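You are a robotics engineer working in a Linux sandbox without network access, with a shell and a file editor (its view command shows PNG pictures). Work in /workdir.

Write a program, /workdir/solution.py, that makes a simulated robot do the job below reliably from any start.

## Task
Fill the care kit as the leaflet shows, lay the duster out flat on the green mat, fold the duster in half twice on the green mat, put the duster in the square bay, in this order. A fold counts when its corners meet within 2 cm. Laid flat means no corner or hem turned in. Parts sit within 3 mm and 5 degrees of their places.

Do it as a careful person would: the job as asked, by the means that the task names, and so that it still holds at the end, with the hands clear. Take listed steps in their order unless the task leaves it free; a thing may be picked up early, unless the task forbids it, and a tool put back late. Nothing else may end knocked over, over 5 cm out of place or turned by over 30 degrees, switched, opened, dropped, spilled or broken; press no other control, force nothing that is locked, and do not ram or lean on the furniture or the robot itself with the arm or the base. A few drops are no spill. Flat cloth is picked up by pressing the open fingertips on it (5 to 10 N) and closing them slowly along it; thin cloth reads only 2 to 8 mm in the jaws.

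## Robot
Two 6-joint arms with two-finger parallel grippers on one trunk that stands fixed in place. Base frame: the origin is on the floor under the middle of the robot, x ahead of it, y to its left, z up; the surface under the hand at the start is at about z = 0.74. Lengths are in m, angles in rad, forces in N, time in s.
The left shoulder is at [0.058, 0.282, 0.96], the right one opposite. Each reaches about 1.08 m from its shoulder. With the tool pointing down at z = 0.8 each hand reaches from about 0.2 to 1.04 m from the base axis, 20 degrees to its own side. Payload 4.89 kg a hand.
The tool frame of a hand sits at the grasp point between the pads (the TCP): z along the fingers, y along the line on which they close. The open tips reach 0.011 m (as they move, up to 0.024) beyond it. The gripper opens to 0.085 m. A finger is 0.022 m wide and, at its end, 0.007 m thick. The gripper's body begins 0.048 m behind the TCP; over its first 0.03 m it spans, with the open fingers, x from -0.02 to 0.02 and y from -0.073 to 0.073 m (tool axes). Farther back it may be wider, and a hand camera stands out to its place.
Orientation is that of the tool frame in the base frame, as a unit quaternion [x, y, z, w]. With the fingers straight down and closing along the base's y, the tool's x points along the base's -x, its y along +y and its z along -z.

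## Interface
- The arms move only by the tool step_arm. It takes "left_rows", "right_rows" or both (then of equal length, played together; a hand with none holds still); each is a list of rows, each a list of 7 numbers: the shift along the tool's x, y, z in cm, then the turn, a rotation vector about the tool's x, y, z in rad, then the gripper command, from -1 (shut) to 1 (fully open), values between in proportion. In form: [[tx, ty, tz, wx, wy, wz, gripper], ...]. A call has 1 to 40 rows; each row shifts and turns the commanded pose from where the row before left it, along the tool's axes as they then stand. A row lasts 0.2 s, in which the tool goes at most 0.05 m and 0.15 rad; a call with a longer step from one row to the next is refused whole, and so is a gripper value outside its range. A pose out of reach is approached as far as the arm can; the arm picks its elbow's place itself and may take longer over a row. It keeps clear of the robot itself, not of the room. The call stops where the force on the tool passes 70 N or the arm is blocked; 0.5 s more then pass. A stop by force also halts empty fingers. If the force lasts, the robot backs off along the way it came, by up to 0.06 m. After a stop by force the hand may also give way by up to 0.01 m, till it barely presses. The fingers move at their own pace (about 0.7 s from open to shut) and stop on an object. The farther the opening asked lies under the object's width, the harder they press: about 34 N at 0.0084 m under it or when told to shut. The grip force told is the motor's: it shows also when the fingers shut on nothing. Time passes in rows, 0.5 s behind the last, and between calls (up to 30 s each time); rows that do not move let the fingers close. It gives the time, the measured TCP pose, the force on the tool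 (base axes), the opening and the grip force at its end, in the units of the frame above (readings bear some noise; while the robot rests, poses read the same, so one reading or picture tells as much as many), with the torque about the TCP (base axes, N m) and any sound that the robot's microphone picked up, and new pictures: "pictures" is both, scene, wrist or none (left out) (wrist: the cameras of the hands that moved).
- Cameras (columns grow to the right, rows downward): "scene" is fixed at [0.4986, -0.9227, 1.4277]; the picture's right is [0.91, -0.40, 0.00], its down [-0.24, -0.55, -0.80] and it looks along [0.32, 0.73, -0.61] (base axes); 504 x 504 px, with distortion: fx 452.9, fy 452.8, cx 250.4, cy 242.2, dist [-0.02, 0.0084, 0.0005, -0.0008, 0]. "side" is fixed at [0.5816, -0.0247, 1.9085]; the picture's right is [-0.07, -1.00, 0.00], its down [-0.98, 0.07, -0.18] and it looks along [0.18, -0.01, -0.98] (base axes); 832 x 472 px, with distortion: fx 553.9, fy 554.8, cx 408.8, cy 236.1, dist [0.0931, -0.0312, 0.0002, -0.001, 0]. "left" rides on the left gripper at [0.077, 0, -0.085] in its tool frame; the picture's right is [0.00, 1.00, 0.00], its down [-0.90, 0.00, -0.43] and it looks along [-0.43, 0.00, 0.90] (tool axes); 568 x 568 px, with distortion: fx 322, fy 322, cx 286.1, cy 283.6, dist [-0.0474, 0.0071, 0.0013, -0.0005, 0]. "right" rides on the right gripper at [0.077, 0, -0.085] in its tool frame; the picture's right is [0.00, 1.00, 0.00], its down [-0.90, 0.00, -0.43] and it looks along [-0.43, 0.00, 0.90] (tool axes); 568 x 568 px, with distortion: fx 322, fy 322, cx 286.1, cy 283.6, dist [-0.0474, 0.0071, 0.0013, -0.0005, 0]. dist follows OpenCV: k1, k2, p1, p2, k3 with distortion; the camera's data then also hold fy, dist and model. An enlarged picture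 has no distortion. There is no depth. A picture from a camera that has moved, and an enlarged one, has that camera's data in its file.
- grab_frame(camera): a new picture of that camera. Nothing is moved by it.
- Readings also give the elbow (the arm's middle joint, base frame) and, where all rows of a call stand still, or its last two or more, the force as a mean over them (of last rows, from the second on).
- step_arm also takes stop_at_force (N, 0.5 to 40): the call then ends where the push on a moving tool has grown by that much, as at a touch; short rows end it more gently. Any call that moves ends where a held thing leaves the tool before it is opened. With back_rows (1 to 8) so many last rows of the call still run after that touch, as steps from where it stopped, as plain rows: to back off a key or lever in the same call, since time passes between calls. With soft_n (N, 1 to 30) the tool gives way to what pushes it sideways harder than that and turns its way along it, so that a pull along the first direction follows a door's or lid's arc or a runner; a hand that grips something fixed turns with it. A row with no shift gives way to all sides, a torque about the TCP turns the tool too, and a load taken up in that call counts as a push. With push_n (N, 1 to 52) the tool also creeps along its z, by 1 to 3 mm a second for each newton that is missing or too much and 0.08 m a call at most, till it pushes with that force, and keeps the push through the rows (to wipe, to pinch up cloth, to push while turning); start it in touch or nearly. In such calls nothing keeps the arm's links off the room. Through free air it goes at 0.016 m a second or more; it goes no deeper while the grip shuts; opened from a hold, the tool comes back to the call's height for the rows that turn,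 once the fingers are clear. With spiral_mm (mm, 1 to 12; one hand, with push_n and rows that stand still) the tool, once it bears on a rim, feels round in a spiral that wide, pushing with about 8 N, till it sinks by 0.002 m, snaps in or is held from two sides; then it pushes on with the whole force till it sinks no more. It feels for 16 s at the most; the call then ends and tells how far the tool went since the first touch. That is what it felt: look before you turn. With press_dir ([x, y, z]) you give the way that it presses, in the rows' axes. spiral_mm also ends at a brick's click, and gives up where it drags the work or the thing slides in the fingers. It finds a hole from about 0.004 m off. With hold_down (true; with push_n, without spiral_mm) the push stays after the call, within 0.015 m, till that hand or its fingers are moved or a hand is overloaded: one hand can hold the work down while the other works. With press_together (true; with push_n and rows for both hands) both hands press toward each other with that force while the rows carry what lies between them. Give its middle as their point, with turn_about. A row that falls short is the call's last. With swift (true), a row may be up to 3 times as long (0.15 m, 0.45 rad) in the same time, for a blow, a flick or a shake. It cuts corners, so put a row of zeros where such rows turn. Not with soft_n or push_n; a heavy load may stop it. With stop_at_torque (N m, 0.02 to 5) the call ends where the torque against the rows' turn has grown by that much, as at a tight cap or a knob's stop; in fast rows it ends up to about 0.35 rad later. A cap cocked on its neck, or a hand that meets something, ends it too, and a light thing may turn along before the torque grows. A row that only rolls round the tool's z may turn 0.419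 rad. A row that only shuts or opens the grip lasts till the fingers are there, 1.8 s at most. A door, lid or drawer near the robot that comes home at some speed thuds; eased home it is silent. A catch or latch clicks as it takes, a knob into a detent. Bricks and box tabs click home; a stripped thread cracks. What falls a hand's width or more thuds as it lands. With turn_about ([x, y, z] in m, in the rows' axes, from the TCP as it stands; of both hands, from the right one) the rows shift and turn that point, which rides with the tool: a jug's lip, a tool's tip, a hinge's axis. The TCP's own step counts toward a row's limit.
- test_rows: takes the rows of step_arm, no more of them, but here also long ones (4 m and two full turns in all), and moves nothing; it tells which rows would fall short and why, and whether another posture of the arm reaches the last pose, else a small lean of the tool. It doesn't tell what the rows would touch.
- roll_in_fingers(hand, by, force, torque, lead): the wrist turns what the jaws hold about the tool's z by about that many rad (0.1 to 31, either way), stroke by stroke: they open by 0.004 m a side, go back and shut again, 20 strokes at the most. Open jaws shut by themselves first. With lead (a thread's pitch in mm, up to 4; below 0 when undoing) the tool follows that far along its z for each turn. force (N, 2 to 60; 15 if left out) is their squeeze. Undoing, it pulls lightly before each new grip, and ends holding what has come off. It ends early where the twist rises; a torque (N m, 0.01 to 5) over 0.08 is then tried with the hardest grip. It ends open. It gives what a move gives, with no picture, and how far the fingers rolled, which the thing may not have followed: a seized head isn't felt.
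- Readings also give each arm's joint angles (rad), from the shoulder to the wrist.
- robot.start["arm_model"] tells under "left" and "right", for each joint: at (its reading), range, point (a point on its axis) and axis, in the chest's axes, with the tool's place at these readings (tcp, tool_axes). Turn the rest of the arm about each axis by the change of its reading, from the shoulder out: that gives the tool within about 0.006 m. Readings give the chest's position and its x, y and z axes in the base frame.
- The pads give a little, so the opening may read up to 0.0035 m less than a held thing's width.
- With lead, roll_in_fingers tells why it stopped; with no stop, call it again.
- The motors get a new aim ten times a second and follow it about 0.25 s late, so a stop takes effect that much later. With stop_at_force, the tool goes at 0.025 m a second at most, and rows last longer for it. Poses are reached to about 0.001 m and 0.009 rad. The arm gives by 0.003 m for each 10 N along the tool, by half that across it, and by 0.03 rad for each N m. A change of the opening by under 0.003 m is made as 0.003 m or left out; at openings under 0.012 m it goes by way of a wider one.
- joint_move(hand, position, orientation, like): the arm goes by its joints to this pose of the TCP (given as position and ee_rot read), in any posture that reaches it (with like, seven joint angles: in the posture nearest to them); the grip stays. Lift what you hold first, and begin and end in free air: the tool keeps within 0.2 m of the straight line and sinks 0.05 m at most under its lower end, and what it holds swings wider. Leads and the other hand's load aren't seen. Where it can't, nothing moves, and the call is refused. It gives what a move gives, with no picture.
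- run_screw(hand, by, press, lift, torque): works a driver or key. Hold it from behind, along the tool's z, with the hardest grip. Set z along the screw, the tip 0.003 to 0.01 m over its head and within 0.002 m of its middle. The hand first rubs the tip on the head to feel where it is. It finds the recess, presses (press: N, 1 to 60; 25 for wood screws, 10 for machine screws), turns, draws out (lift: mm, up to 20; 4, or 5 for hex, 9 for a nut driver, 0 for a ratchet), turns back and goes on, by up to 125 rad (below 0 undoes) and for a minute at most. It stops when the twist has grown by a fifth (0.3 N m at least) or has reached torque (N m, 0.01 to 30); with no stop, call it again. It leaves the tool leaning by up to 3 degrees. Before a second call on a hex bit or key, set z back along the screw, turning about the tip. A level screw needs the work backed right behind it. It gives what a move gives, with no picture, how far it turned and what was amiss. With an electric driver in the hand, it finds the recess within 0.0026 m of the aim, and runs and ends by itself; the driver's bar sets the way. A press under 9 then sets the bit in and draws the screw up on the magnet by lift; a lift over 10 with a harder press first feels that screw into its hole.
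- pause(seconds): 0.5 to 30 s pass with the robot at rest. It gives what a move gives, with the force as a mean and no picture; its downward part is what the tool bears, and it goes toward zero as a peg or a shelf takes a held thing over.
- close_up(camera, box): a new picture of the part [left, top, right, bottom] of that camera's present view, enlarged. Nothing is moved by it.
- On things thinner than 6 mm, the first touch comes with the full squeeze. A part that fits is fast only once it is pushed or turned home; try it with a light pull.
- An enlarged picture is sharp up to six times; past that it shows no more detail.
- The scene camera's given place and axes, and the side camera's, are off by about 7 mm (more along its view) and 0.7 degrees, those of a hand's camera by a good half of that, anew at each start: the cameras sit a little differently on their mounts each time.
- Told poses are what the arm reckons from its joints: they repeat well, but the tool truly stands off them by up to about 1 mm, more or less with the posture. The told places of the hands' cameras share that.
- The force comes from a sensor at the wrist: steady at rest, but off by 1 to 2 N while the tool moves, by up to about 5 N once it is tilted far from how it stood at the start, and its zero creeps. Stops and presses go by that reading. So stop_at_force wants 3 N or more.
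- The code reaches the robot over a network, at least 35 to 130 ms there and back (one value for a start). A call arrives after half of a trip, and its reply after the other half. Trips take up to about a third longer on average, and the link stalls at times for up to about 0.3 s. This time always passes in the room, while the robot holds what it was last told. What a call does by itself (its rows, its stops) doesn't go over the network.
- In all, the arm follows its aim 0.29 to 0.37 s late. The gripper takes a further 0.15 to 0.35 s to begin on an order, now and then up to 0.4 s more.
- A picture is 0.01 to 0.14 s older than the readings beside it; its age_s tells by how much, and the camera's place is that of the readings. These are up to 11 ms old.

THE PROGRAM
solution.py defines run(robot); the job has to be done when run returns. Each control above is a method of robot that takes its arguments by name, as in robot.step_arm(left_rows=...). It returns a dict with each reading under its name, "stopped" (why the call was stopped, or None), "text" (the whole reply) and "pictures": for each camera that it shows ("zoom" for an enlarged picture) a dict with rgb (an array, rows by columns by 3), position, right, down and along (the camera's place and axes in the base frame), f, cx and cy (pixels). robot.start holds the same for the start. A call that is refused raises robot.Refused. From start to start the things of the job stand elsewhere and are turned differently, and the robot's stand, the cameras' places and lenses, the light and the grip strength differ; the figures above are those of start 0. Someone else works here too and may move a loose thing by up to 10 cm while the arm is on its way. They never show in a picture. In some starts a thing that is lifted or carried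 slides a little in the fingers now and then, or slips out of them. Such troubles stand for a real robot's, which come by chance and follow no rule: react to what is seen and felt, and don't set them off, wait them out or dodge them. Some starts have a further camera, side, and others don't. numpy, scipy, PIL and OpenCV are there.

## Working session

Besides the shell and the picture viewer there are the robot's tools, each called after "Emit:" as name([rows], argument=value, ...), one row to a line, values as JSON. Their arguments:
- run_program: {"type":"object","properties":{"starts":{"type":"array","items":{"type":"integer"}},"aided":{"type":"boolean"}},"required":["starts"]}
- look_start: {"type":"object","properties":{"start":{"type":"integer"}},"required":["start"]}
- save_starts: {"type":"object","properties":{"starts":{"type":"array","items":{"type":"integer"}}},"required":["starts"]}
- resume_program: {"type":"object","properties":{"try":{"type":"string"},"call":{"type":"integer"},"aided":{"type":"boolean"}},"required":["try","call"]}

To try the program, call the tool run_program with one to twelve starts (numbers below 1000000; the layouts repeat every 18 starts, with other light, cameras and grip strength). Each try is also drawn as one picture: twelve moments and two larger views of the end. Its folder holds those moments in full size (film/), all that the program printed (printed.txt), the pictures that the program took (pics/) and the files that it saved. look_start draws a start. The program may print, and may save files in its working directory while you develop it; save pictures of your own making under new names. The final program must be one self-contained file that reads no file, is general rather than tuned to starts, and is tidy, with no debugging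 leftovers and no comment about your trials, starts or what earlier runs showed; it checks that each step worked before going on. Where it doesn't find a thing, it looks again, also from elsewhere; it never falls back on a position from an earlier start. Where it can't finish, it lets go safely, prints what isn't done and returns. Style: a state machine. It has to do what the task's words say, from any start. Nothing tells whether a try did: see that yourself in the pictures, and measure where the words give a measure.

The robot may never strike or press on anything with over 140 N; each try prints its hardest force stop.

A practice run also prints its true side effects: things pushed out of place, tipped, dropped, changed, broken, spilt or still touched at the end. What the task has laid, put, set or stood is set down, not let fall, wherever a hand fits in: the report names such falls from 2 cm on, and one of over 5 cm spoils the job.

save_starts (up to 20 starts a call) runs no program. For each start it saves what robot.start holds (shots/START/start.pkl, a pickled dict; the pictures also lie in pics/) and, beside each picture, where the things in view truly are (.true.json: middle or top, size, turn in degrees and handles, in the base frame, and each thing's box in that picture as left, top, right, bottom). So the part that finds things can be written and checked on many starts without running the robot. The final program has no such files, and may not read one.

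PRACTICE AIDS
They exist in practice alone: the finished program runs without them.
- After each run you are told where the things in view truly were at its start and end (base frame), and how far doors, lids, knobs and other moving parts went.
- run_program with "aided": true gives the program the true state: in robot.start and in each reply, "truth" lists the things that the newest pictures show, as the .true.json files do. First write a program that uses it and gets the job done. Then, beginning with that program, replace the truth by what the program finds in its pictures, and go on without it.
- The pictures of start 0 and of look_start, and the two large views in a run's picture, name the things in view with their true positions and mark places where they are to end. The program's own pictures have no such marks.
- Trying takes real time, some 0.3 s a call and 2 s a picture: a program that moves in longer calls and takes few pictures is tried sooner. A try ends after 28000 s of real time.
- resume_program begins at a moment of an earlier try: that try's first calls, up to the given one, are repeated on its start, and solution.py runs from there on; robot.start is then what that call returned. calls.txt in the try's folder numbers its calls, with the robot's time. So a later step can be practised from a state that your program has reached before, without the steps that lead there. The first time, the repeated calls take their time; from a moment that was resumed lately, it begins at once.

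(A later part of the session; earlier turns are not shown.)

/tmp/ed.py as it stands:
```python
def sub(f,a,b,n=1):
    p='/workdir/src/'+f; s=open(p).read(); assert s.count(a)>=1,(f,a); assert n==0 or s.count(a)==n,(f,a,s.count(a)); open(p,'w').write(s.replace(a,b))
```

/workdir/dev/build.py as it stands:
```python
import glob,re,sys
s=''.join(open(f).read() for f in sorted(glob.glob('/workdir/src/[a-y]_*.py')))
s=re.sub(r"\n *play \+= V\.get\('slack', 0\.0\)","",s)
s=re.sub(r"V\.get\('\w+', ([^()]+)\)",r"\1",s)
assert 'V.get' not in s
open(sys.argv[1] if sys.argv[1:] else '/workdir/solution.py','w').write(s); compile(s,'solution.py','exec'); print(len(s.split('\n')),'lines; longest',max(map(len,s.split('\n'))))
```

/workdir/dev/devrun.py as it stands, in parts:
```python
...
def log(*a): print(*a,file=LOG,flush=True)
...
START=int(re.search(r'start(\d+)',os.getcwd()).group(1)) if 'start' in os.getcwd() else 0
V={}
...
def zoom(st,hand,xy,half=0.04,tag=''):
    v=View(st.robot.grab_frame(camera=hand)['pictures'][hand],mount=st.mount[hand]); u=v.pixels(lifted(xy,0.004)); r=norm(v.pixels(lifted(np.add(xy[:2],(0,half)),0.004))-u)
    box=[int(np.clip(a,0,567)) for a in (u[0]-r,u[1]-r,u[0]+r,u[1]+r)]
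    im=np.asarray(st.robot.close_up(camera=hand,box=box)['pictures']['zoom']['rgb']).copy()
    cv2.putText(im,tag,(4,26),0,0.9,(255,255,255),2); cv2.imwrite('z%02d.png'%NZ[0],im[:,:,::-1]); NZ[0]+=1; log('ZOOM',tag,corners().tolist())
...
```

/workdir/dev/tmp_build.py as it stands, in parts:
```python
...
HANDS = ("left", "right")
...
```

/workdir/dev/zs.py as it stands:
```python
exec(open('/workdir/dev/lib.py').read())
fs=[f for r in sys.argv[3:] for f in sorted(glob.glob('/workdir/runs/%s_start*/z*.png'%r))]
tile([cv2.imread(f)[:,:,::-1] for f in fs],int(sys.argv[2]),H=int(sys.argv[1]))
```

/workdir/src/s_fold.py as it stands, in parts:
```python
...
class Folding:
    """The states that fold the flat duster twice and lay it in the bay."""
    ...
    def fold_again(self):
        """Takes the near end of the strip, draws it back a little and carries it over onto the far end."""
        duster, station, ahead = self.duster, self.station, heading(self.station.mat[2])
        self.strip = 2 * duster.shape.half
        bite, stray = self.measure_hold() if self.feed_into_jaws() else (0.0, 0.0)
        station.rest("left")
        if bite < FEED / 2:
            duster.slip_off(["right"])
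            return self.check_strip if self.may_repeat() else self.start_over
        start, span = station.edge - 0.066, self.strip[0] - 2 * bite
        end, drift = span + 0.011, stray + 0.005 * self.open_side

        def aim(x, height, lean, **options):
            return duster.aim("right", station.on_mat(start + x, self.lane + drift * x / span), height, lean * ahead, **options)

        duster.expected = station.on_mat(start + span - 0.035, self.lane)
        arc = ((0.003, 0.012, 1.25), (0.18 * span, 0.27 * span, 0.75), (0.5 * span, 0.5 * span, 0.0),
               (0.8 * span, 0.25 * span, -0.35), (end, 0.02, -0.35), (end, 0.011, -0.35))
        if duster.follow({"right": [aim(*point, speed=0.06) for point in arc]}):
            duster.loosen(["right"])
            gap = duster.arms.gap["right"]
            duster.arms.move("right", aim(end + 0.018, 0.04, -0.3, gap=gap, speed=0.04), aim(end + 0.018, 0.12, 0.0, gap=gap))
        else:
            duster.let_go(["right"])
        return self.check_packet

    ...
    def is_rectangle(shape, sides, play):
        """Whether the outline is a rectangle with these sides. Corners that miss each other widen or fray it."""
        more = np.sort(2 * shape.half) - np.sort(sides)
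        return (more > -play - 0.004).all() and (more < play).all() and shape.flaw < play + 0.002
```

```bash
cd /workdir; python3 dev/zs.py 480 3 073; sed -n '13,$p' runs/073*/log.txt | cut -c1-200
```

```text
SHAPE 1  area 0.496 open 0.52 top 0.748 box [0.763, -0.0786, 0.0034] [298.0, 147.0] flaw 2 cuts [4, 5, 4, 3] D [294, 295, 5, 5, 297, 292] corners [[0.617, -0.149, 0.741], [0.911, -0.15, 0.741], [0.914
turn_strip() -> fold_again
   #12 t=781/70 travel<rest<feed_into_jaws  l[0.6204, 0.2897, 0.9801] F[-1.1, 0.0, 0.3] w80.3 
   #13 t=786/76 travel<feed_into_jaws<fold_again  r[0.5311, -0.0813, 0.7573] F[-4.4, -0.2, 1.4] w36.0 
   #14 t=788/79 feed_into_jaws<fold_again {'stop_at_force': 4} r[0.5526, -0.0803, 0.7573] F[-4.6, 0.1, 1.5] w36.0 
   #15 t=789/80 feed_into_jaws<fold_again  r[0.552, -0.0792, 0.7573] F[-3.9, 0.0, 1.0] w36.0 
   #16 t=794/87 travel<slide<feed_into_jaws  l[0.6861, -0.0788, 0.7819] F[-0.9, 0.3, 0.7] w80.3 
   #17 t=797/93 slide<feed_into_jaws<fold_again {'stop_at_force': 3} l[0.6862, -0.0793, 0.7552] F[-0.5, 0.4, 1.8] w80.3 STOP stopped in row 8 (left hand): the force on the tool changed by as much as w
   #18 t=800/107 slide<feed_into_jaws<fold_again {'push_n': 4} l[0.6169, -0.0794, 0.7549] F[0.6, 0.6, 2.9] w80.9 
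   #19 t=802/114 slide<feed_into_jaws<fold_again  l[0.6158, -0.0798, 0.8134] F[-0.3, 0.4, -0.1] w80.3 
   #20 t=803/120 feed_into_jaws<fold_again  r[0.5496, -0.0795, 0.7452] F[-3.5, -0.2, 1.9] w12.5 
   #21 t=805/128 feed_into_jaws<fold_again  r[0.5496, -0.0795, 0.7452] F[-4.0, -0.3, 2.1] w2.3 
   #22 t=806/134 follow<feed_into_jaws<fold_again  r[0.5417, -0.0802, 0.7447] F[-3.5, -0.7, 2.0] w2.3 
feed_into_jaws() -> True
   #23 t=812/160 travel<measure_hold<fold_again  l[0.7145, -0.1537, 0.9594] F[-0.6, 0.2, 0.3] w85.3 
   #24 pic left [[0.544, -0.147, 0.726], [0.838, -0.151, 0.741], [0.84, -0.148, 0.742], [0.545, -0.147, 0.732]] 0.52 0.748
measure_hold() -> (0.02072,0.001876)
   #25 t=816/181 travel<rest<fold_again  l[0.6208, 0.2902, 0.9809] F[-0.4, -0.2, 0.2] w85.3 
   #26 t=824/229 follow<fold_again  r[0.7873, -0.0839, 0.7741] F[-1.6, -0.2, 1.3] w2.3 
   #27 t=826/237 loosen<fold_again  r[0.7869, -0.0832, 0.774] F[-1.4, -0.4, 1.3] w15.7 
   #28 t=828/248 fold_again  r[0.7973, -0.0846, 0.884] F[-0.1, -0.5, 0.2] w15.7 
fold_again() -> check_packet
   #29 t=832/254 travel<look<look_at<find  r[0.7326, -0.0996, 1.0702] F[-0.4, -0.7, 0.6] w85.3 
   #30 pic right [[0.803, -0.153, 0.749], [0.787, -0.15, 0.742], [0.789, -0.147, 0.743], [0.803, -0.153, 0.741]] 0.27 0.76
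SHAPE 2  area 0.271 open 0.27 top 0.76 box [0.7303, -0.0795, 0.0002] [158.0, 152.0] flaw 2 cuts [2, 3, 9, 3] D [18, 15, 8, 4, 16, 16] corners [[0.803, -0.153, 0.749], [0.787, -0.15, 0.742], [0.789, -0
RESULT mat [[0.803, -0.153, 0.749], [0.787, -0.15, 0.742], [0.789, -0.147, 0.743], [0.803, -0.153, 0.741]]
   #31 pic right [[0.803, -0.153, 0.749], [0.787, -0.15, 0.742], [0.789, -0.147, 0.743], [0.803, -0.153, 0.741]] 0.27 0.76
ZOOM mat [[0.803, -0.153, 0.749], [0.787, -0.15, 0.742], [0.789, -0.147, 0.743], [0.803, -0.153, 0.741]]
   #33 t=836/262 travel<look<view_pockets<pack  r[0.8858, -0.4343, 0.885] F[-0.2, -0.4, 0.7] w85.3 
   #34 pic right [[0.803, -0.153, 0.749], [0.787, -0.15, 0.742], [0.789, -0.147, 0.743], [0.803, -0.153, 0.741]] 0.27 0.76
fit_tray(V,[0.78, -0.42, 0.0],()) -> [0.7795, -0.4183, 0.0048]
   #35 t=838/266 travel<rest<feed_into_jaws  l[0.6199, 0.2899, 0.9799] F[-0.3, 0.4, 0.4] w85.3 
   #36 t=843/272 travel<feed_into_jaws<pack  r[0.5298, -0.0821, 0.7582] F[-3.9, -0.4, 1.6] w36.5 
   #37 t=845/274 feed_into_jaws<pack {'stop_at_force': 4} r[0.552, -0.0806, 0.7574] F[-4.0, -0.4, 1.5] w36.5 
   #38 t=846/275 feed_into_jaws<pack  r[0.5527, -0.0802, 0.7574] F[-4.4, -0.3, 1.5] w36.5 
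   #39 t=851/284 travel<slide<feed_into_jaws  l[0.7249, -0.0793, 0.783] F[-0.3, 0.6, 0.3] w80.3 
   #40 t=854/291 slide<feed_into_jaws<pack {'stop_at_force': 3} l[0.7235, -0.0796, 0.7569] F[-0.4, 0.9, 2.3] w80.3 STOP stopped in row 8 (left hand): the force on the tool changed by as much as was as
   #41 t=858/308 slide<feed_into_jaws<pack {'push_n': 4} l[0.617, -0.0793, 0.7564] F[0.8, 0.3, 3.5] w80.9 
   #42 t=859/313 slide<feed_into_jaws<pack  l[0.6162, -0.0793, 0.8155] F[-0.1, 0.3, 0.0] w80.3 
   #43 t=862/327 feed_into_jaws<pack  r[0.5499, -0.0802, 0.745] F[-4.2, 0.4, 1.7] w10.4 
   #44 t=864/334 feed_into_jaws<pack  r[0.5499, -0.0802, 0.745] F[-4.4, 0.3, 1.5] w9.3 
   #45 t=865/339 follow<feed_into_jaws<pack  r[0.5416, -0.08, 0.7443] F[-3.2, -0.5, 1.7] w9.3 
feed_into_jaws() -> True
   #46 t=870/358 travel<rest<pack  l[0.6199, 0.2892, 0.9798] F[-0.3, 0.2, 0.0] w80.3 
   #47 t=879/406 follow<pack  r[0.7393, -0.4741, 0.7811] F[-2.4, -0.4, 1.6] w4.1 
   #48 t=881/412 loosen<slip_off<pack  r[0.7392, -0.474, 0.7813] F[-2.8, 0.0, 2.0] w15.9 
   #49 t=883/419 slip_off<pack  r[0.7384, -0.4768, 0.8597] F[-0.6, -0.7, 0.2] w15.9 
pack() -> check_bay
   #50 t=885/422 travel<look<look_at<find  r[0.738, -0.4372, 1.0699] F[-0.5, -0.4, 0.4] w85.3 
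   #51 pic right [[0.803, -0.338, 0.752], [0.798, -0.357, 0.746], [0.795, -0.353, 0.748], [0.801, -0.334, 0.746]] 0.28 0.764
SHAPE 3  area 0.283 open 0.28 top 0.764 box [0.7351, -0.4158, 0.0886] [154.0, 162.0] flaw 5 cuts [1, 2, 2, 8] D [21, 20, 7, 5, 17, 23] corners [[0.803, -0.338, 0.752], [0.798, -0.357, 0.746], [0.795, 
RESULT bay [[0.803, -0.338, 0.752], [0.798, -0.357, 0.746], [0.795, -0.353, 0.748], [0.801, -0.334, 0.746]]
   #52 pic right [[0.803, -0.338, 0.752], [0.798, -0.357, 0.746], [0.795, -0.353, 0.748], [0.801, -0.334, 0.746]] 0.28 0.764
ZOOM bay [[0.803, -0.338, 0.752], [0.798, -0.357, 0.746], [0.795, -0.353, 0.748], [0.801, -0.334, 0.746]]
```

View /workdir/dev/m.png

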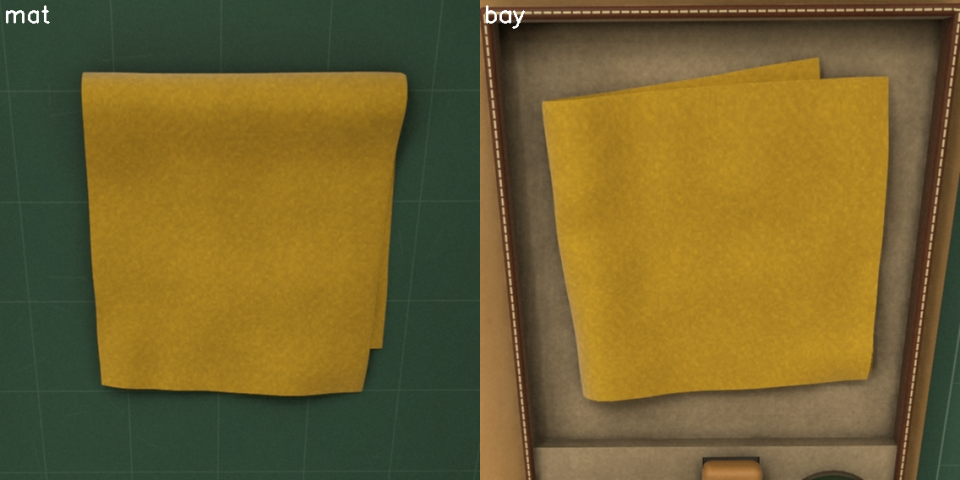

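```bash
cd /workdir; cat > /tmp/e4.py <<'EOF'
exec(open('/tmp/ed.py').read())
sub('s_fold.py','end, drift = span + 0.011, stray + 0.005 * self.open_side','end, drift = span - 0.003, stray + 0.0025 * self.open_side')
EOF
python3 /tmp/e4.py; cat > dev/exp.py <<'EOF'
V.update(rounds=24,restarts=0)
WATCH={'tin','brush','bottle','slicker','tray','cloth'}
_lf=Folding.look_folded
def lf(self,sides,play):
    ok=_lf(self,sides,play); du=self.duster; log('VERDICT',ok)
    if min(sides)<0.16 and max(sides)<0.2:
        try: zoom(self.station,HANDS[int(du.shape.middle[1]<0)],du.shape.middle,0.12,'%d %s'%(START,ok))
        except Exception as e: log('zoom failed',e)
    return ok or self.is_rectangle(du.shape,sides,0.025)
Folding.look_folded=lf
EOF
python3 dev/build.py dev/tmp_build.py; cat solution.py; python3 - <<'EOF'
import ast,builtins,sys
src=open('/workdir/dev/tmp_build.py').read(); t=ast.parse(src)
defined=set(dir(builtins))
for n in ast.walk(t):
    if isinstance(n,(ast.FunctionDef,ast.ClassDef)): defined.add(n.name)
    if isinstance(n,ast.Name) and isinstance(n.ctx,ast.Store): defined.add(n.id)
    if isinstance(n,ast.arg): defined.add(n.arg)
    if isinstance(n,ast.alias): defined.add((n.asname or n.name).split('.')[0])
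    if isinstance(n,ast.ExceptHandler) and n.name: defined.add(n.name)
print('undefined',{n.id for n in ast.walk(t) if isinstance(n,ast.Name) and n.id not in defined})
used={n.id for n in ast.walk(t) if isinstance(n,ast.Name) and isinstance(n.ctx,ast.Load)}|{n.attr for n in ast.walk(t) if isinstance(n,ast.Attribute) and isinstance(n.ctx,ast.Load)}
print('unused',[n.name for n in ast.walk(t) if isinstance(n,(ast.FunctionDef,ast.ClassDef)) and n.name not in used],{n.id for n in ast.walk(t) if isinstance(n,ast.Name) and isinstance(n.ctx,ast.Store) and n.id not in used},{n.attr for n in ast.walk(t) if isinstance(n,ast.Attribute) and isinstance(n.ctx,ast.Store) and n.attr not in used})
EOF
```

```text
1961 lines; longest 140
exec(open('/workdir/dev/devrun.py').read())
undefined set()
unused ['gap_to_segment', '__init__', '__init__', '__init__', '__init__', '__init__', 'force', '__init__', '__init__', '__init__', '__init__', '__init__', '__init__'] {'_'} set()
```

Emit:
run_program(starts=[120,121,122,123,124,125,126,127,128,129,130,131], aided=true)

```text
start 120: the program ran to its end; ended at 884 s after 382 calls; force stops 0; side effects: none; picture: runs/074_start120/film.png
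truly, at the start (base frame, m): wax tin middle [0.638, 0.283, 0.753], turned 171.0 degrees; horsehair brush middle [0.66, 0.391, 0.756], turned -31.0 degrees; balm bottle middle [0.79, 0.308, 0.779], turned -112.0 degrees; edge slicker middle [0.718, 0.26, 0.771], turned 170.0 degrees; duster middle [0.933, 0.228, 0.76], its own corners [[0.951, 0.367, 0.742], [0.92, 0.235, 0.741], [1.015, 0.11, 0.741], [0.846, 0.225, 0.742]], 28% lying open; green mat top [0.79, -0.06, 0.74], turned -90.0 degrees; square bay top [0.738, -0.37, 0.745], turned -90.0 degrees; door lever middle [0.389, 0.722, 1.021], turned to -0.0 degrees (shut 0.0, open 40.0)
truly, at the end (base frame, m): wax tin middle [0.884, -0.304, 0.758], turned 170.0 degrees; horsehair brush middle [0.884, -0.361, 0.761], turned -90.0 degrees; balm bottle middle [0.884, -0.407, 0.784], turned -113.0 degrees; edge slicker middle [0.884, -0.449, 0.776], turned 170.0 degrees; duster middle [0.737, -0.376, 0.75], its own corners [[0.673, -0.311, 0.748], [0.667, -0.305, 0.757], [0.673, -0.296, 0.758], [0.667, -0.317, 0.746]], 27% lying open; green mat top [0.79, -0.06, 0.74], turned -90.0 degrees; square bay top [0.738, -0.37, 0.745], turned -90.0 degrees; care kit tray middle [0.78, -0.37, 0.751], turned -90.0 degrees; door lever middle [0.389, 0.722, 1.021], turned to -0.0 degrees (shut 0.0, open 40.0)
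truly, parts that move: door lever turns from 0 (shut) to 40 (open) degrees: -0 at the start, -0 to -0 on the way, -0 at the end
The kit is filled, and the folded duster is in its bay.

start 121: the program ran to its end; ended at 808 s after 347 calls; force stops 0; side effects: none; picture: runs/074_start121/film.png
truly, at the start (base frame, m): wax tin middle [0.688, 0.105, 0.753], turned -86.0 degrees; horsehair brush middle [0.675, 0.356, 0.756], turned 43.0 degrees; balm bottle middle [0.691, 0.204, 0.779], turned -175.0 degrees; edge slicker middle [0.762, 0.203, 0.771], turned -157.0 degrees; duster middle [0.882, 0.153, 0.758], its own corners [[0.868, 0.278, 0.742], [0.865, 0.171, 0.741], [0.978, 0.054, 0.744], [0.814, 0.174, 0.741]], 25% lying open; green mat top [0.79, -0.11, 0.74], turned -90.0 degrees; square bay top [0.738, -0.42, 0.745], turned -90.0 degrees; care kit tray middle [0.78, -0.42, 0.751], turned -90.0 degrees
truly, at the end (base frame, m): wax tin middle [0.882, -0.355, 0.758], turned -86.0 degrees; horsehair brush middle [0.883, -0.411, 0.761], turned 90.0 degrees; balm bottle middle [0.883, -0.457, 0.784], turned -172.0 degrees; edge slicker middle [0.883, -0.5, 0.776], turned -157.0 degrees; duster middle [0.732, -0.425, 0.749], its own corners [[0.668, -0.352, 0.749], [0.659, -0.356, 0.749], [0.661, -0.358, 0.752], [0.666, -0.355, 0.746]], 27% lying open; green mat top [0.79, -0.11, 0.74], turned -90.0 degrees; square bay top [0.738, -0.42, 0.745], turned -90.0 degrees; care kit tray middle [0.78, -0.42, 0.751], turned -90.0 degrees; door lever middle [0.389, 0.672, 1.021], turned to -0.0 degrees (shut 0.0, open 40.0)
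truly, parts that move: door lever turns from 0 (shut) to 40 (open) degrees: -0 at the start, -0 to -0 on the way, -0 at the end
The kit is filled, and the folded duster is in its bay.

start 122: the program ran to its end; ended at 858 s after 363 calls; force stops 0; side effects: none; picture: runs/074_start122/film.png
truly, at the start (base frame, m): wax tin middle [0.64, 0.196, 0.753], turned -151.0 degrees; horsehair brush middle [0.778, 0.348, 0.756], turned -78.0 degrees; balm bottle middle [0.756, 0.424, 0.779], turned -45.0 degrees; edge slicker middle [0.648, 0.368, 0.771], turned -122.0 degrees; duster middle [0.892, 0.254, 0.76], its own corners [[0.863, 0.378, 0.743], [0.895, 0.267, 0.741], [0.993, 0.186, 0.741], [0.82, 0.257, 0.741]], 25% lying open; green mat top [0.79, -0.01, 0.74], turned -90.0 degrees; square bay top [0.738, -0.32, 0.745], turned -90.0 degrees
truly, at the end (base frame, m): wax tin middle [0.883, -0.253, 0.758], turned -152.0 degrees; horsehair brush middle [0.883, -0.31, 0.761], turned -90.0 degrees; balm bottle middle [0.883, -0.357, 0.784], turned -43.0 degrees; edge slicker middle [0.882, -0.398, 0.776], turned -124.0 degrees; duster middle [0.764, -0.073, 0.744], its own corners [[0.784, -0.143, 0.743], [0.78, -0.146, 0.742], [0.868, -0.136, 0.752], [0.871, -0.136, 0.741]], 33% lying open; green mat top [0.79, -0.01, 0.74], turned -90.0 degrees; square bay top [0.738, -0.317, 0.745], turned -91.0 degrees; care kit tray middle [0.78, -0.318, 0.751], turned -91.0 degrees; door lever middle [0.389, 0.772, 1.021], turned to -0.0 degrees (shut 0.0, open 40.0)
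truly, parts that move: door lever turns from 0 (shut) to 40 (open) degrees: -0 at the start, -0 to -0 on the way, -0 at the end
Stopped: the duster's corners cannot be made to meet
Not done: the duster is not folded twice; the duster is not in the bay

start 123: the program ran to its end; ended at 1439 s after 590 calls; force stops 0; side effects: none; picture: runs/074_start123/film.png
truly, at the start (base frame, m): wax tin middle [0.653, 0.245, 0.753], turned -48.0 degrees; horsehair brush middle [0.69, 0.363, 0.756], turned -130.0 degrees; balm bottle middle [0.728, 0.213, 0.779], turned -168.0 degrees; edge slicker middle [0.649, 0.106, 0.771], turned 78.0 degrees; duster middle [0.854, 0.154, 0.761], its own corners [[0.846, 0.27, 0.744], [0.861, 0.17, 0.741], [0.953, 0.062, 0.741], [0.782, 0.179, 0.742]], 20% lying open; green mat top [0.79, -0.11, 0.74], turned -90.0 degrees; square bay top [0.738, -0.42, 0.745], turned -90.0 degrees; care kit tray middle [0.78, -0.42, 0.751], turned -90.0 degrees
truly, at the end (base frame, m): wax tin middle [0.882, -0.354, 0.758], turned -48.0 degrees; horsehair brush middle [0.882, -0.41, 0.761], turned -90.0 degrees; balm bottle middle [0.882, -0.457, 0.784], turned -160.0 degrees; edge slicker middle [0.882, -0.499, 0.776], turned 80.0 degrees; duster middle [0.734, -0.42, 0.749], its own corners [[0.667, -0.349, 0.747], [0.666, -0.35, 0.748], [0.665, -0.351, 0.754], [0.665, -0.354, 0.746]], 26% lying open; green mat top [0.79, -0.11, 0.74], turned -90.0 degrees; square bay top [0.737, -0.42, 0.745], turned -90.0 degrees; care kit tray middle [0.78, -0.42, 0.751], turned -90.0 degrees
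The kit is filled, and the folded duster is in its bay.

start 124: the program ran to its end; ended at 852 s after 365 calls; force stops 0; side effects: none; picture: runs/074_start124/film.png
truly, at the start (base frame, m): wax tin middle [0.688, 0.094, 0.753], turned -40.0 degrees; horsehair brush middle [0.665, 0.326, 0.756], turned -100.0 degrees; balm bottle middle [0.746, 0.391, 0.779], turned -36.0 degrees; edge slicker middle [0.801, 0.233, 0.771], turned -13.0 degrees; duster middle [0.927, 0.148, 0.759], its own corners [[0.879, 0.251, 0.741], [0.914, 0.148, 0.741], [1.045, 0.085, 0.747], [0.855, 0.149, 0.741]], 25% lying open; green mat top [0.79, -0.11, 0.74], turned -90.0 degrees; square bay top [0.738, -0.42, 0.745], turned -90.0 degrees; door lever middle [0.389, 0.672, 1.021], turned to -0.0 degrees (shut 0.0, open 40.0)
truly, at the end (base frame, m): wax tin middle [0.883, -0.352, 0.758], turned -41.0 degrees; horsehair brush middle [0.883, -0.41, 0.761], turned -90.0 degrees; balm bottle middle [0.884, -0.455, 0.784], turned -36.0 degrees; edge slicker middle [0.883, -0.497, 0.776], turned -5.0 degrees; duster middle [0.737, -0.418, 0.749], its own corners [[0.666, -0.351, 0.746], [0.663, -0.355, 0.746], [0.669, -0.341, 0.75], [0.662, -0.368, 0.752]], 26% lying open; green mat top [0.79, -0.11, 0.74], turned -90.0 degrees; square bay top [0.738, -0.42, 0.745], turned -90.0 degrees; care kit tray middle [0.78, -0.42, 0.751], turned -90.0 degrees; door lever middle [0.389, 0.672, 1.021], turned to -0.0 degrees (shut 0.0, open 40.0)
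truly, parts that move: door lever turns from 0 (shut) to 40 (open) degrees: -0 at the start, -0 to -0 on the way, -0 at the end
The kit is filled, and the folded duster is in its bay.

start 125: the program ran to its end; ended at 1185 s after 478 calls; force stops 0; side effects: none; picture: runs/074_start125/film.png
truly, at the start (base frame, m): wax tin middle [0.643, 0.333, 0.753], turned -113.0 degrees; horsehair brush middle [0.741, 0.527, 0.756], turned -109.0 degrees; balm bottle middle [0.827, 0.547, 0.779], turned -77.0 degrees; edge slicker middle [0.606, 0.447, 0.771], turned 14.0 degrees; duster middle [0.877, 0.313, 0.76], its own corners [[0.825, 0.404, 0.741], [0.87, 0.322, 0.741], [0.99, 0.241, 0.741], [0.8, 0.305, 0.741]], 24% lying open; green mat top [0.79, 0.09, 0.74], turned -90.0 degrees; square bay top [0.738, -0.22, 0.745], turned -90.0 degrees; care kit tray middle [0.78, -0.22, 0.751], turned -90.0 degrees; door lever middle [0.389, 0.872, 1.021], turned to -0.0 degrees (shut 0.0, open 40.0)
truly, at the end (base frame, m): wax tin middle [0.883, -0.154, 0.758], turned -114.0 degrees; horsehair brush middle [0.883, -0.212, 0.761], turned -90.0 degrees; balm bottle middle [0.883, -0.258, 0.784], turned -77.0 degrees; edge slicker middle [0.883, -0.299, 0.776], turned 13.0 degrees; duster middle [0.736, -0.228, 0.749], its own corners [[0.803, -0.156, 0.746], [0.804, -0.163, 0.748], [0.794, -0.15, 0.749], [0.801, -0.161, 0.753]], 27% lying open; green mat top [0.79, 0.09, 0.74], turned -90.0 degrees; square bay top [0.738, -0.22, 0.745], turned -90.0 degrees; care kit tray middle [0.78, -0.22, 0.751], turned -90.0 degrees
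truly, parts that move: door lever turns from 0 (shut) to 40 (open) degrees: -0 at the start, -0 to -0 on the way, -0 at the end
The kit is filled, and the folded duster is in its bay.

start 126: the program ran to its end; ended at 888 s after 374 calls; force stops 0; side effects: none; picture: runs/074_start126/film.png
truly, at the start (base frame, m): wax tin middle [0.717, 0.124, 0.753], turned -7.0 degrees; horsehair brush middle [0.655, 0.313, 0.756], turned 100.0 degrees; balm bottle middle [0.783, 0.352, 0.779], turned 119.0 degrees; edge slicker middle [0.623, 0.407, 0.771], turned -7.0 degrees; duster middle [0.932, 0.204, 0.762], its own corners [[0.94, 0.323, 0.745], [0.909, 0.206, 0.741], [1.024, 0.117, 0.741], [0.875, 0.274, 0.76]], 20% lying open; green mat top [0.79, -0.11, 0.74], turned -90.0 degrees; square bay top [0.738, -0.42, 0.745], turned -90.0 degrees; door lever middle [0.389, 0.672, 1.021], turned to -0.0 degrees (shut 0.0, open 40.0); care kit tray middle [0.78, -0.42, 0.751], turned -90.0 degrees
truly, at the end (base frame, m): wax tin middle [0.884, -0.353, 0.758], turned -8.0 degrees; horsehair brush middle [0.885, -0.41, 0.761], turned 90.0 degrees; balm bottle middle [0.885, -0.456, 0.784], turned 119.0 degrees; edge slicker middle [0.884, -0.499, 0.776], turned -9.0 degrees; duster middle [0.743, -0.422, 0.75], its own corners [[0.813, -0.348, 0.754], [0.813, -0.356, 0.755], [0.809, -0.354, 0.746], [0.812, -0.356, 0.747]], 25% lying open; green mat top [0.79, -0.11, 0.74], turned -90.0 degrees; square bay top [0.739, -0.419, 0.745], turned -90.0 degrees; care kit tray middle [0.781, -0.419, 0.751], turned -90.0 degrees; door lever middle [0.389, 0.672, 1.021], turned to -0.0 degrees (shut 0.0, open 40.0)
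truly, parts that move: door lever turns from 0 (shut) to 40 (open) degrees: -0 at the start, -0 to -0 on the way, -0 at the end
The kit is filled, and the folded duster is in its bay.

start 127: the program ran to its end; ended at 1295 s after 508 calls; force stops 0; side effects: none; picture: runs/074_start127/film.png
truly, at the start (base frame, m): wax tin middle [0.648, 0.208, 0.753], turned 125.0 degrees; horsehair brush middle [0.775, 0.412, 0.756], turned -111.0 degrees; balm bottle middle [0.661, 0.297, 0.779], turned -122.0 degrees; edge slicker middle [0.644, 0.377, 0.771], turned 76.0 degrees; duster middle [0.904, 0.266, 0.764], its own corners [[0.924, 0.386, 0.745], [0.893, 0.266, 0.741], [0.989, 0.158, 0.741], [0.868, 0.337, 0.78]], 20% lying open; green mat top [0.79, -0.01, 0.74], turned -90.0 degrees; square bay top [0.738, -0.32, 0.745], turned -90.0 degrees; care kit tray middle [0.78, -0.32, 0.751], turned -90.0 degrees
truly, at the end (base frame, m): wax tin middle [0.883, -0.254, 0.758], turned 125.0 degrees; horsehair brush middle [0.883, -0.311, 0.761], turned -90.0 degrees; balm bottle middle [0.882, -0.357, 0.784], turned -122.0 degrees; edge slicker middle [0.882, -0.399, 0.776], turned 81.0 degrees; duster middle [0.739, -0.322, 0.749], its own corners [[0.806, -0.255, 0.761], [0.809, -0.252, 0.746], [0.803, -0.248, 0.747], [0.81, -0.255, 0.753]], 26% lying open; green mat top [0.79, -0.01, 0.74], turned -90.0 degrees; square bay top [0.737, -0.319, 0.745], turned -90.0 degrees; care kit tray middle [0.78, -0.319, 0.751], turned -90.0 degrees
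The kit is filled, and the folded duster is in its bay.

start 128: the program ran to its end; ended at 848 s after 360 calls; force stops 0; side effects: none; picture: runs/074_start128/film.png
truly, at the start (base frame, m): wax tin middle [0.65, 0.256, 0.753], turned -92.0 degrees; horsehair brush middle [0.724, 0.436, 0.756], turned 81.0 degrees; balm bottle middle [0.719, 0.243, 0.779], turned 159.0 degrees; edge slicker middle [0.715, 0.308, 0.771], turned 84.0 degrees; duster middle [0.882, 0.293, 0.758], its own corners [[0.834, 0.402, 0.741], [0.89, 0.309, 0.741], [0.984, 0.25, 0.741], [0.81, 0.273, 0.741]], 23% lying open; green mat top [0.79, -0.01, 0.74], turned -90.0 degrees; square bay top [0.738, -0.32, 0.745], turned -90.0 degrees; care kit tray middle [0.78, -0.32, 0.751], turned -90.0 degrees; care kit leaflet middle [1.099, -0.23, 0.873], turned -80.0 degrees
truly, at the end (base frame, m): wax tin middle [0.883, -0.255, 0.758], turned -93.0 degrees; horsehair brush middle [0.883, -0.312, 0.761], turned 90.0 degrees; balm bottle middle [0.883, -0.357, 0.784], turned 159.0 degrees; edge slicker middle [0.883, -0.399, 0.776], turned 82.0 degrees; duster middle [0.735, -0.32, 0.75], its own corners [[0.662, -0.253, 0.747], [0.665, -0.258, 0.755], [0.668, -0.249, 0.756], [0.662, -0.252, 0.751]], 26% lying open; green mat top [0.79, -0.01, 0.74], turned -90.0 degrees; square bay top [0.738, -0.32, 0.745], turned -90.0 degrees; care kit tray middle [0.78, -0.32, 0.751], turned -90.0 degrees
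The kit is filled, and the folded duster is in its bay.

start 129: the program ran to its end; ended at 1329 s after 533 calls; force stops 0; side effects: none; picture: runs/074_start129/film.png
truly, at the start (base frame, m): wax tin middle [0.725, 0.244, 0.753], turned -62.0 degrees; horsehair brush middle [0.645, 0.254, 0.756], turned 6.0 degrees; balm bottle middle [0.671, 0.442, 0.779], turned -17.0 degrees; edge slicker middle [0.757, 0.354, 0.771], turned 117.0 degrees; duster middle [0.907, 0.333, 0.762], its own corners [[0.869, 0.446, 0.741], [0.887, 0.329, 0.741], [0.985, 0.302, 0.742], [0.839, 0.326, 0.741]], 18% lying open; green mat top [0.79, 0.04, 0.74], turned -90.0 degrees; square bay top [0.738, -0.27, 0.745], turned -90.0 degrees; care kit tray middle [0.78, -0.27, 0.751], turned -90.0 degrees
truly, at the end (base frame, m): wax tin middle [0.885, -0.204, 0.758], turned -62.0 degrees; horsehair brush middle [0.885, -0.261, 0.761], turned 90.0 degrees; balm bottle middle [0.885, -0.306, 0.784], turned -16.0 degrees; edge slicker middle [0.885, -0.349, 0.776], turned 117.0 degrees; duster middle [0.736, -0.27, 0.749], its own corners [[0.671, -0.2, 0.749], [0.667, -0.202, 0.746], [0.663, -0.205, 0.755], [0.661, -0.202, 0.747]], 26% lying open; green mat top [0.79, 0.04, 0.74], turned -90.0 degrees; square bay top [0.739, -0.27, 0.745], turned -90.0 degrees; care kit tray middle [0.781, -0.27, 0.751], turned -90.0 degrees; door lever middle [0.389, 0.822, 1.021], turned to -0.0 degrees (shut 0.0, open 40.0)
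truly, parts that move: door lever turns from 0 (shut) to 40 (open) degrees: -0 at the start, -0 to -0 on the way, -0 at the end
The kit is filled, and the folded duster is in its bay.

start 130: the program ran to its end; ended at 1088 s after 457 calls; force stops 0; side effects: none; picture: runs/074_start130/film.png
truly, at the start (base frame, m): wax tin middle [0.737, 0.375, 0.753], turned -107.0 degrees; horsehair brush middle [0.655, 0.277, 0.756], turned 103.0 degrees; balm bottle middle [0.735, 0.095, 0.779], turned -133.0 degrees; edge slicker middle [0.689, 0.195, 0.771], turned -44.0 degrees; duster middle [0.901, 0.139, 0.76], its own corners [[0.847, 0.231, 0.741], [0.878, 0.127, 0.741], [1.02, 0.078, 0.746], [0.834, 0.138, 0.741]], 20% lying open; green mat top [0.79, -0.11, 0.74], turned -90.0 degrees; square bay top [0.738, -0.42, 0.745], turned -90.0 degrees; care kit tray middle [0.78, -0.42, 0.751], turned -90.0 degrees
truly, at the end (base frame, m): wax tin middle [0.884, -0.354, 0.758], turned -87.0 degrees; horsehair brush middle [0.885, -0.412, 0.761], turned 91.0 degrees; balm bottle middle [0.884, -0.457, 0.784], turned -135.0 degrees; edge slicker middle [0.884, -0.499, 0.776], turned -37.0 degrees; duster middle [0.741, -0.424, 0.75], its own corners [[0.804, -0.345, 0.754], [0.807, -0.359, 0.751], [0.809, -0.356, 0.746], [0.808, -0.355, 0.761]], 27% lying open; green mat top [0.79, -0.11, 0.74], turned -90.0 degrees; square bay top [0.739, -0.42, 0.745], turned -90.0 degrees; care kit tray middle [0.781, -0.42, 0.751], turned -90.0 degrees; door lever middle [0.389, 0.672, 1.021], turned to -0.0 degrees (shut 0.0, open 40.0)
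truly, parts that move: door lever turns from 0 (shut) to 40 (open) degrees: -0 at the start, -0 to -0 on the way, -0 at the end
The kit is filled, and the folded duster is in its bay.

start 131: the program ran to its end; ended at 1136 s after 463 calls; force stops 0; side effects: none; picture: runs/074_start131/film.png
truly, at the start (base frame, m): wax tin middle [0.761, 0.271, 0.753], turned -130.0 degrees; horsehair brush middle [0.619, 0.165, 0.756], turned -153.0 degrees; balm bottle middle [0.717, 0.155, 0.779], turned 28.0 degrees; edge slicker middle [0.801, 0.351, 0.771], turned -61.0 degrees; duster middle [0.873, 0.178, 0.758], its own corners [[0.896, 0.301, 0.741], [0.901, 0.198, 0.741], [0.909, 0.027, 0.741], [0.828, 0.225, 0.742]], 28% lying open; green mat top [0.79, -0.11, 0.74], turned -90.0 degrees; square bay top [0.738, -0.42, 0.745], turned -90.0 degrees; care kit tray middle [0.78, -0.42, 0.751], turned -90.0 degrees
truly, at the end (base frame, m): wax tin middle [0.882, -0.354, 0.758], turned -130.0 degrees; horsehair brush middle [0.882, -0.41, 0.761], turned -90.0 degrees; balm bottle middle [0.882, -0.456, 0.784], turned 27.0 degrees; edge slicker middle [0.882, -0.498, 0.776], turned -60.0 degrees; duster middle [0.734, -0.42, 0.749], its own corners [[0.666, -0.348, 0.75], [0.665, -0.355, 0.746], [0.666, -0.351, 0.747], [0.667, -0.348, 0.748]], 26% lying open; green mat top [0.79, -0.11, 0.74], turned -90.0 degrees; square bay top [0.737, -0.419, 0.745], turned -90.0 degrees; care kit tray middle [0.779, -0.419, 0.751], turned -90.0 degrees
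The kit is filled, and the folded duster is in its bay.
```

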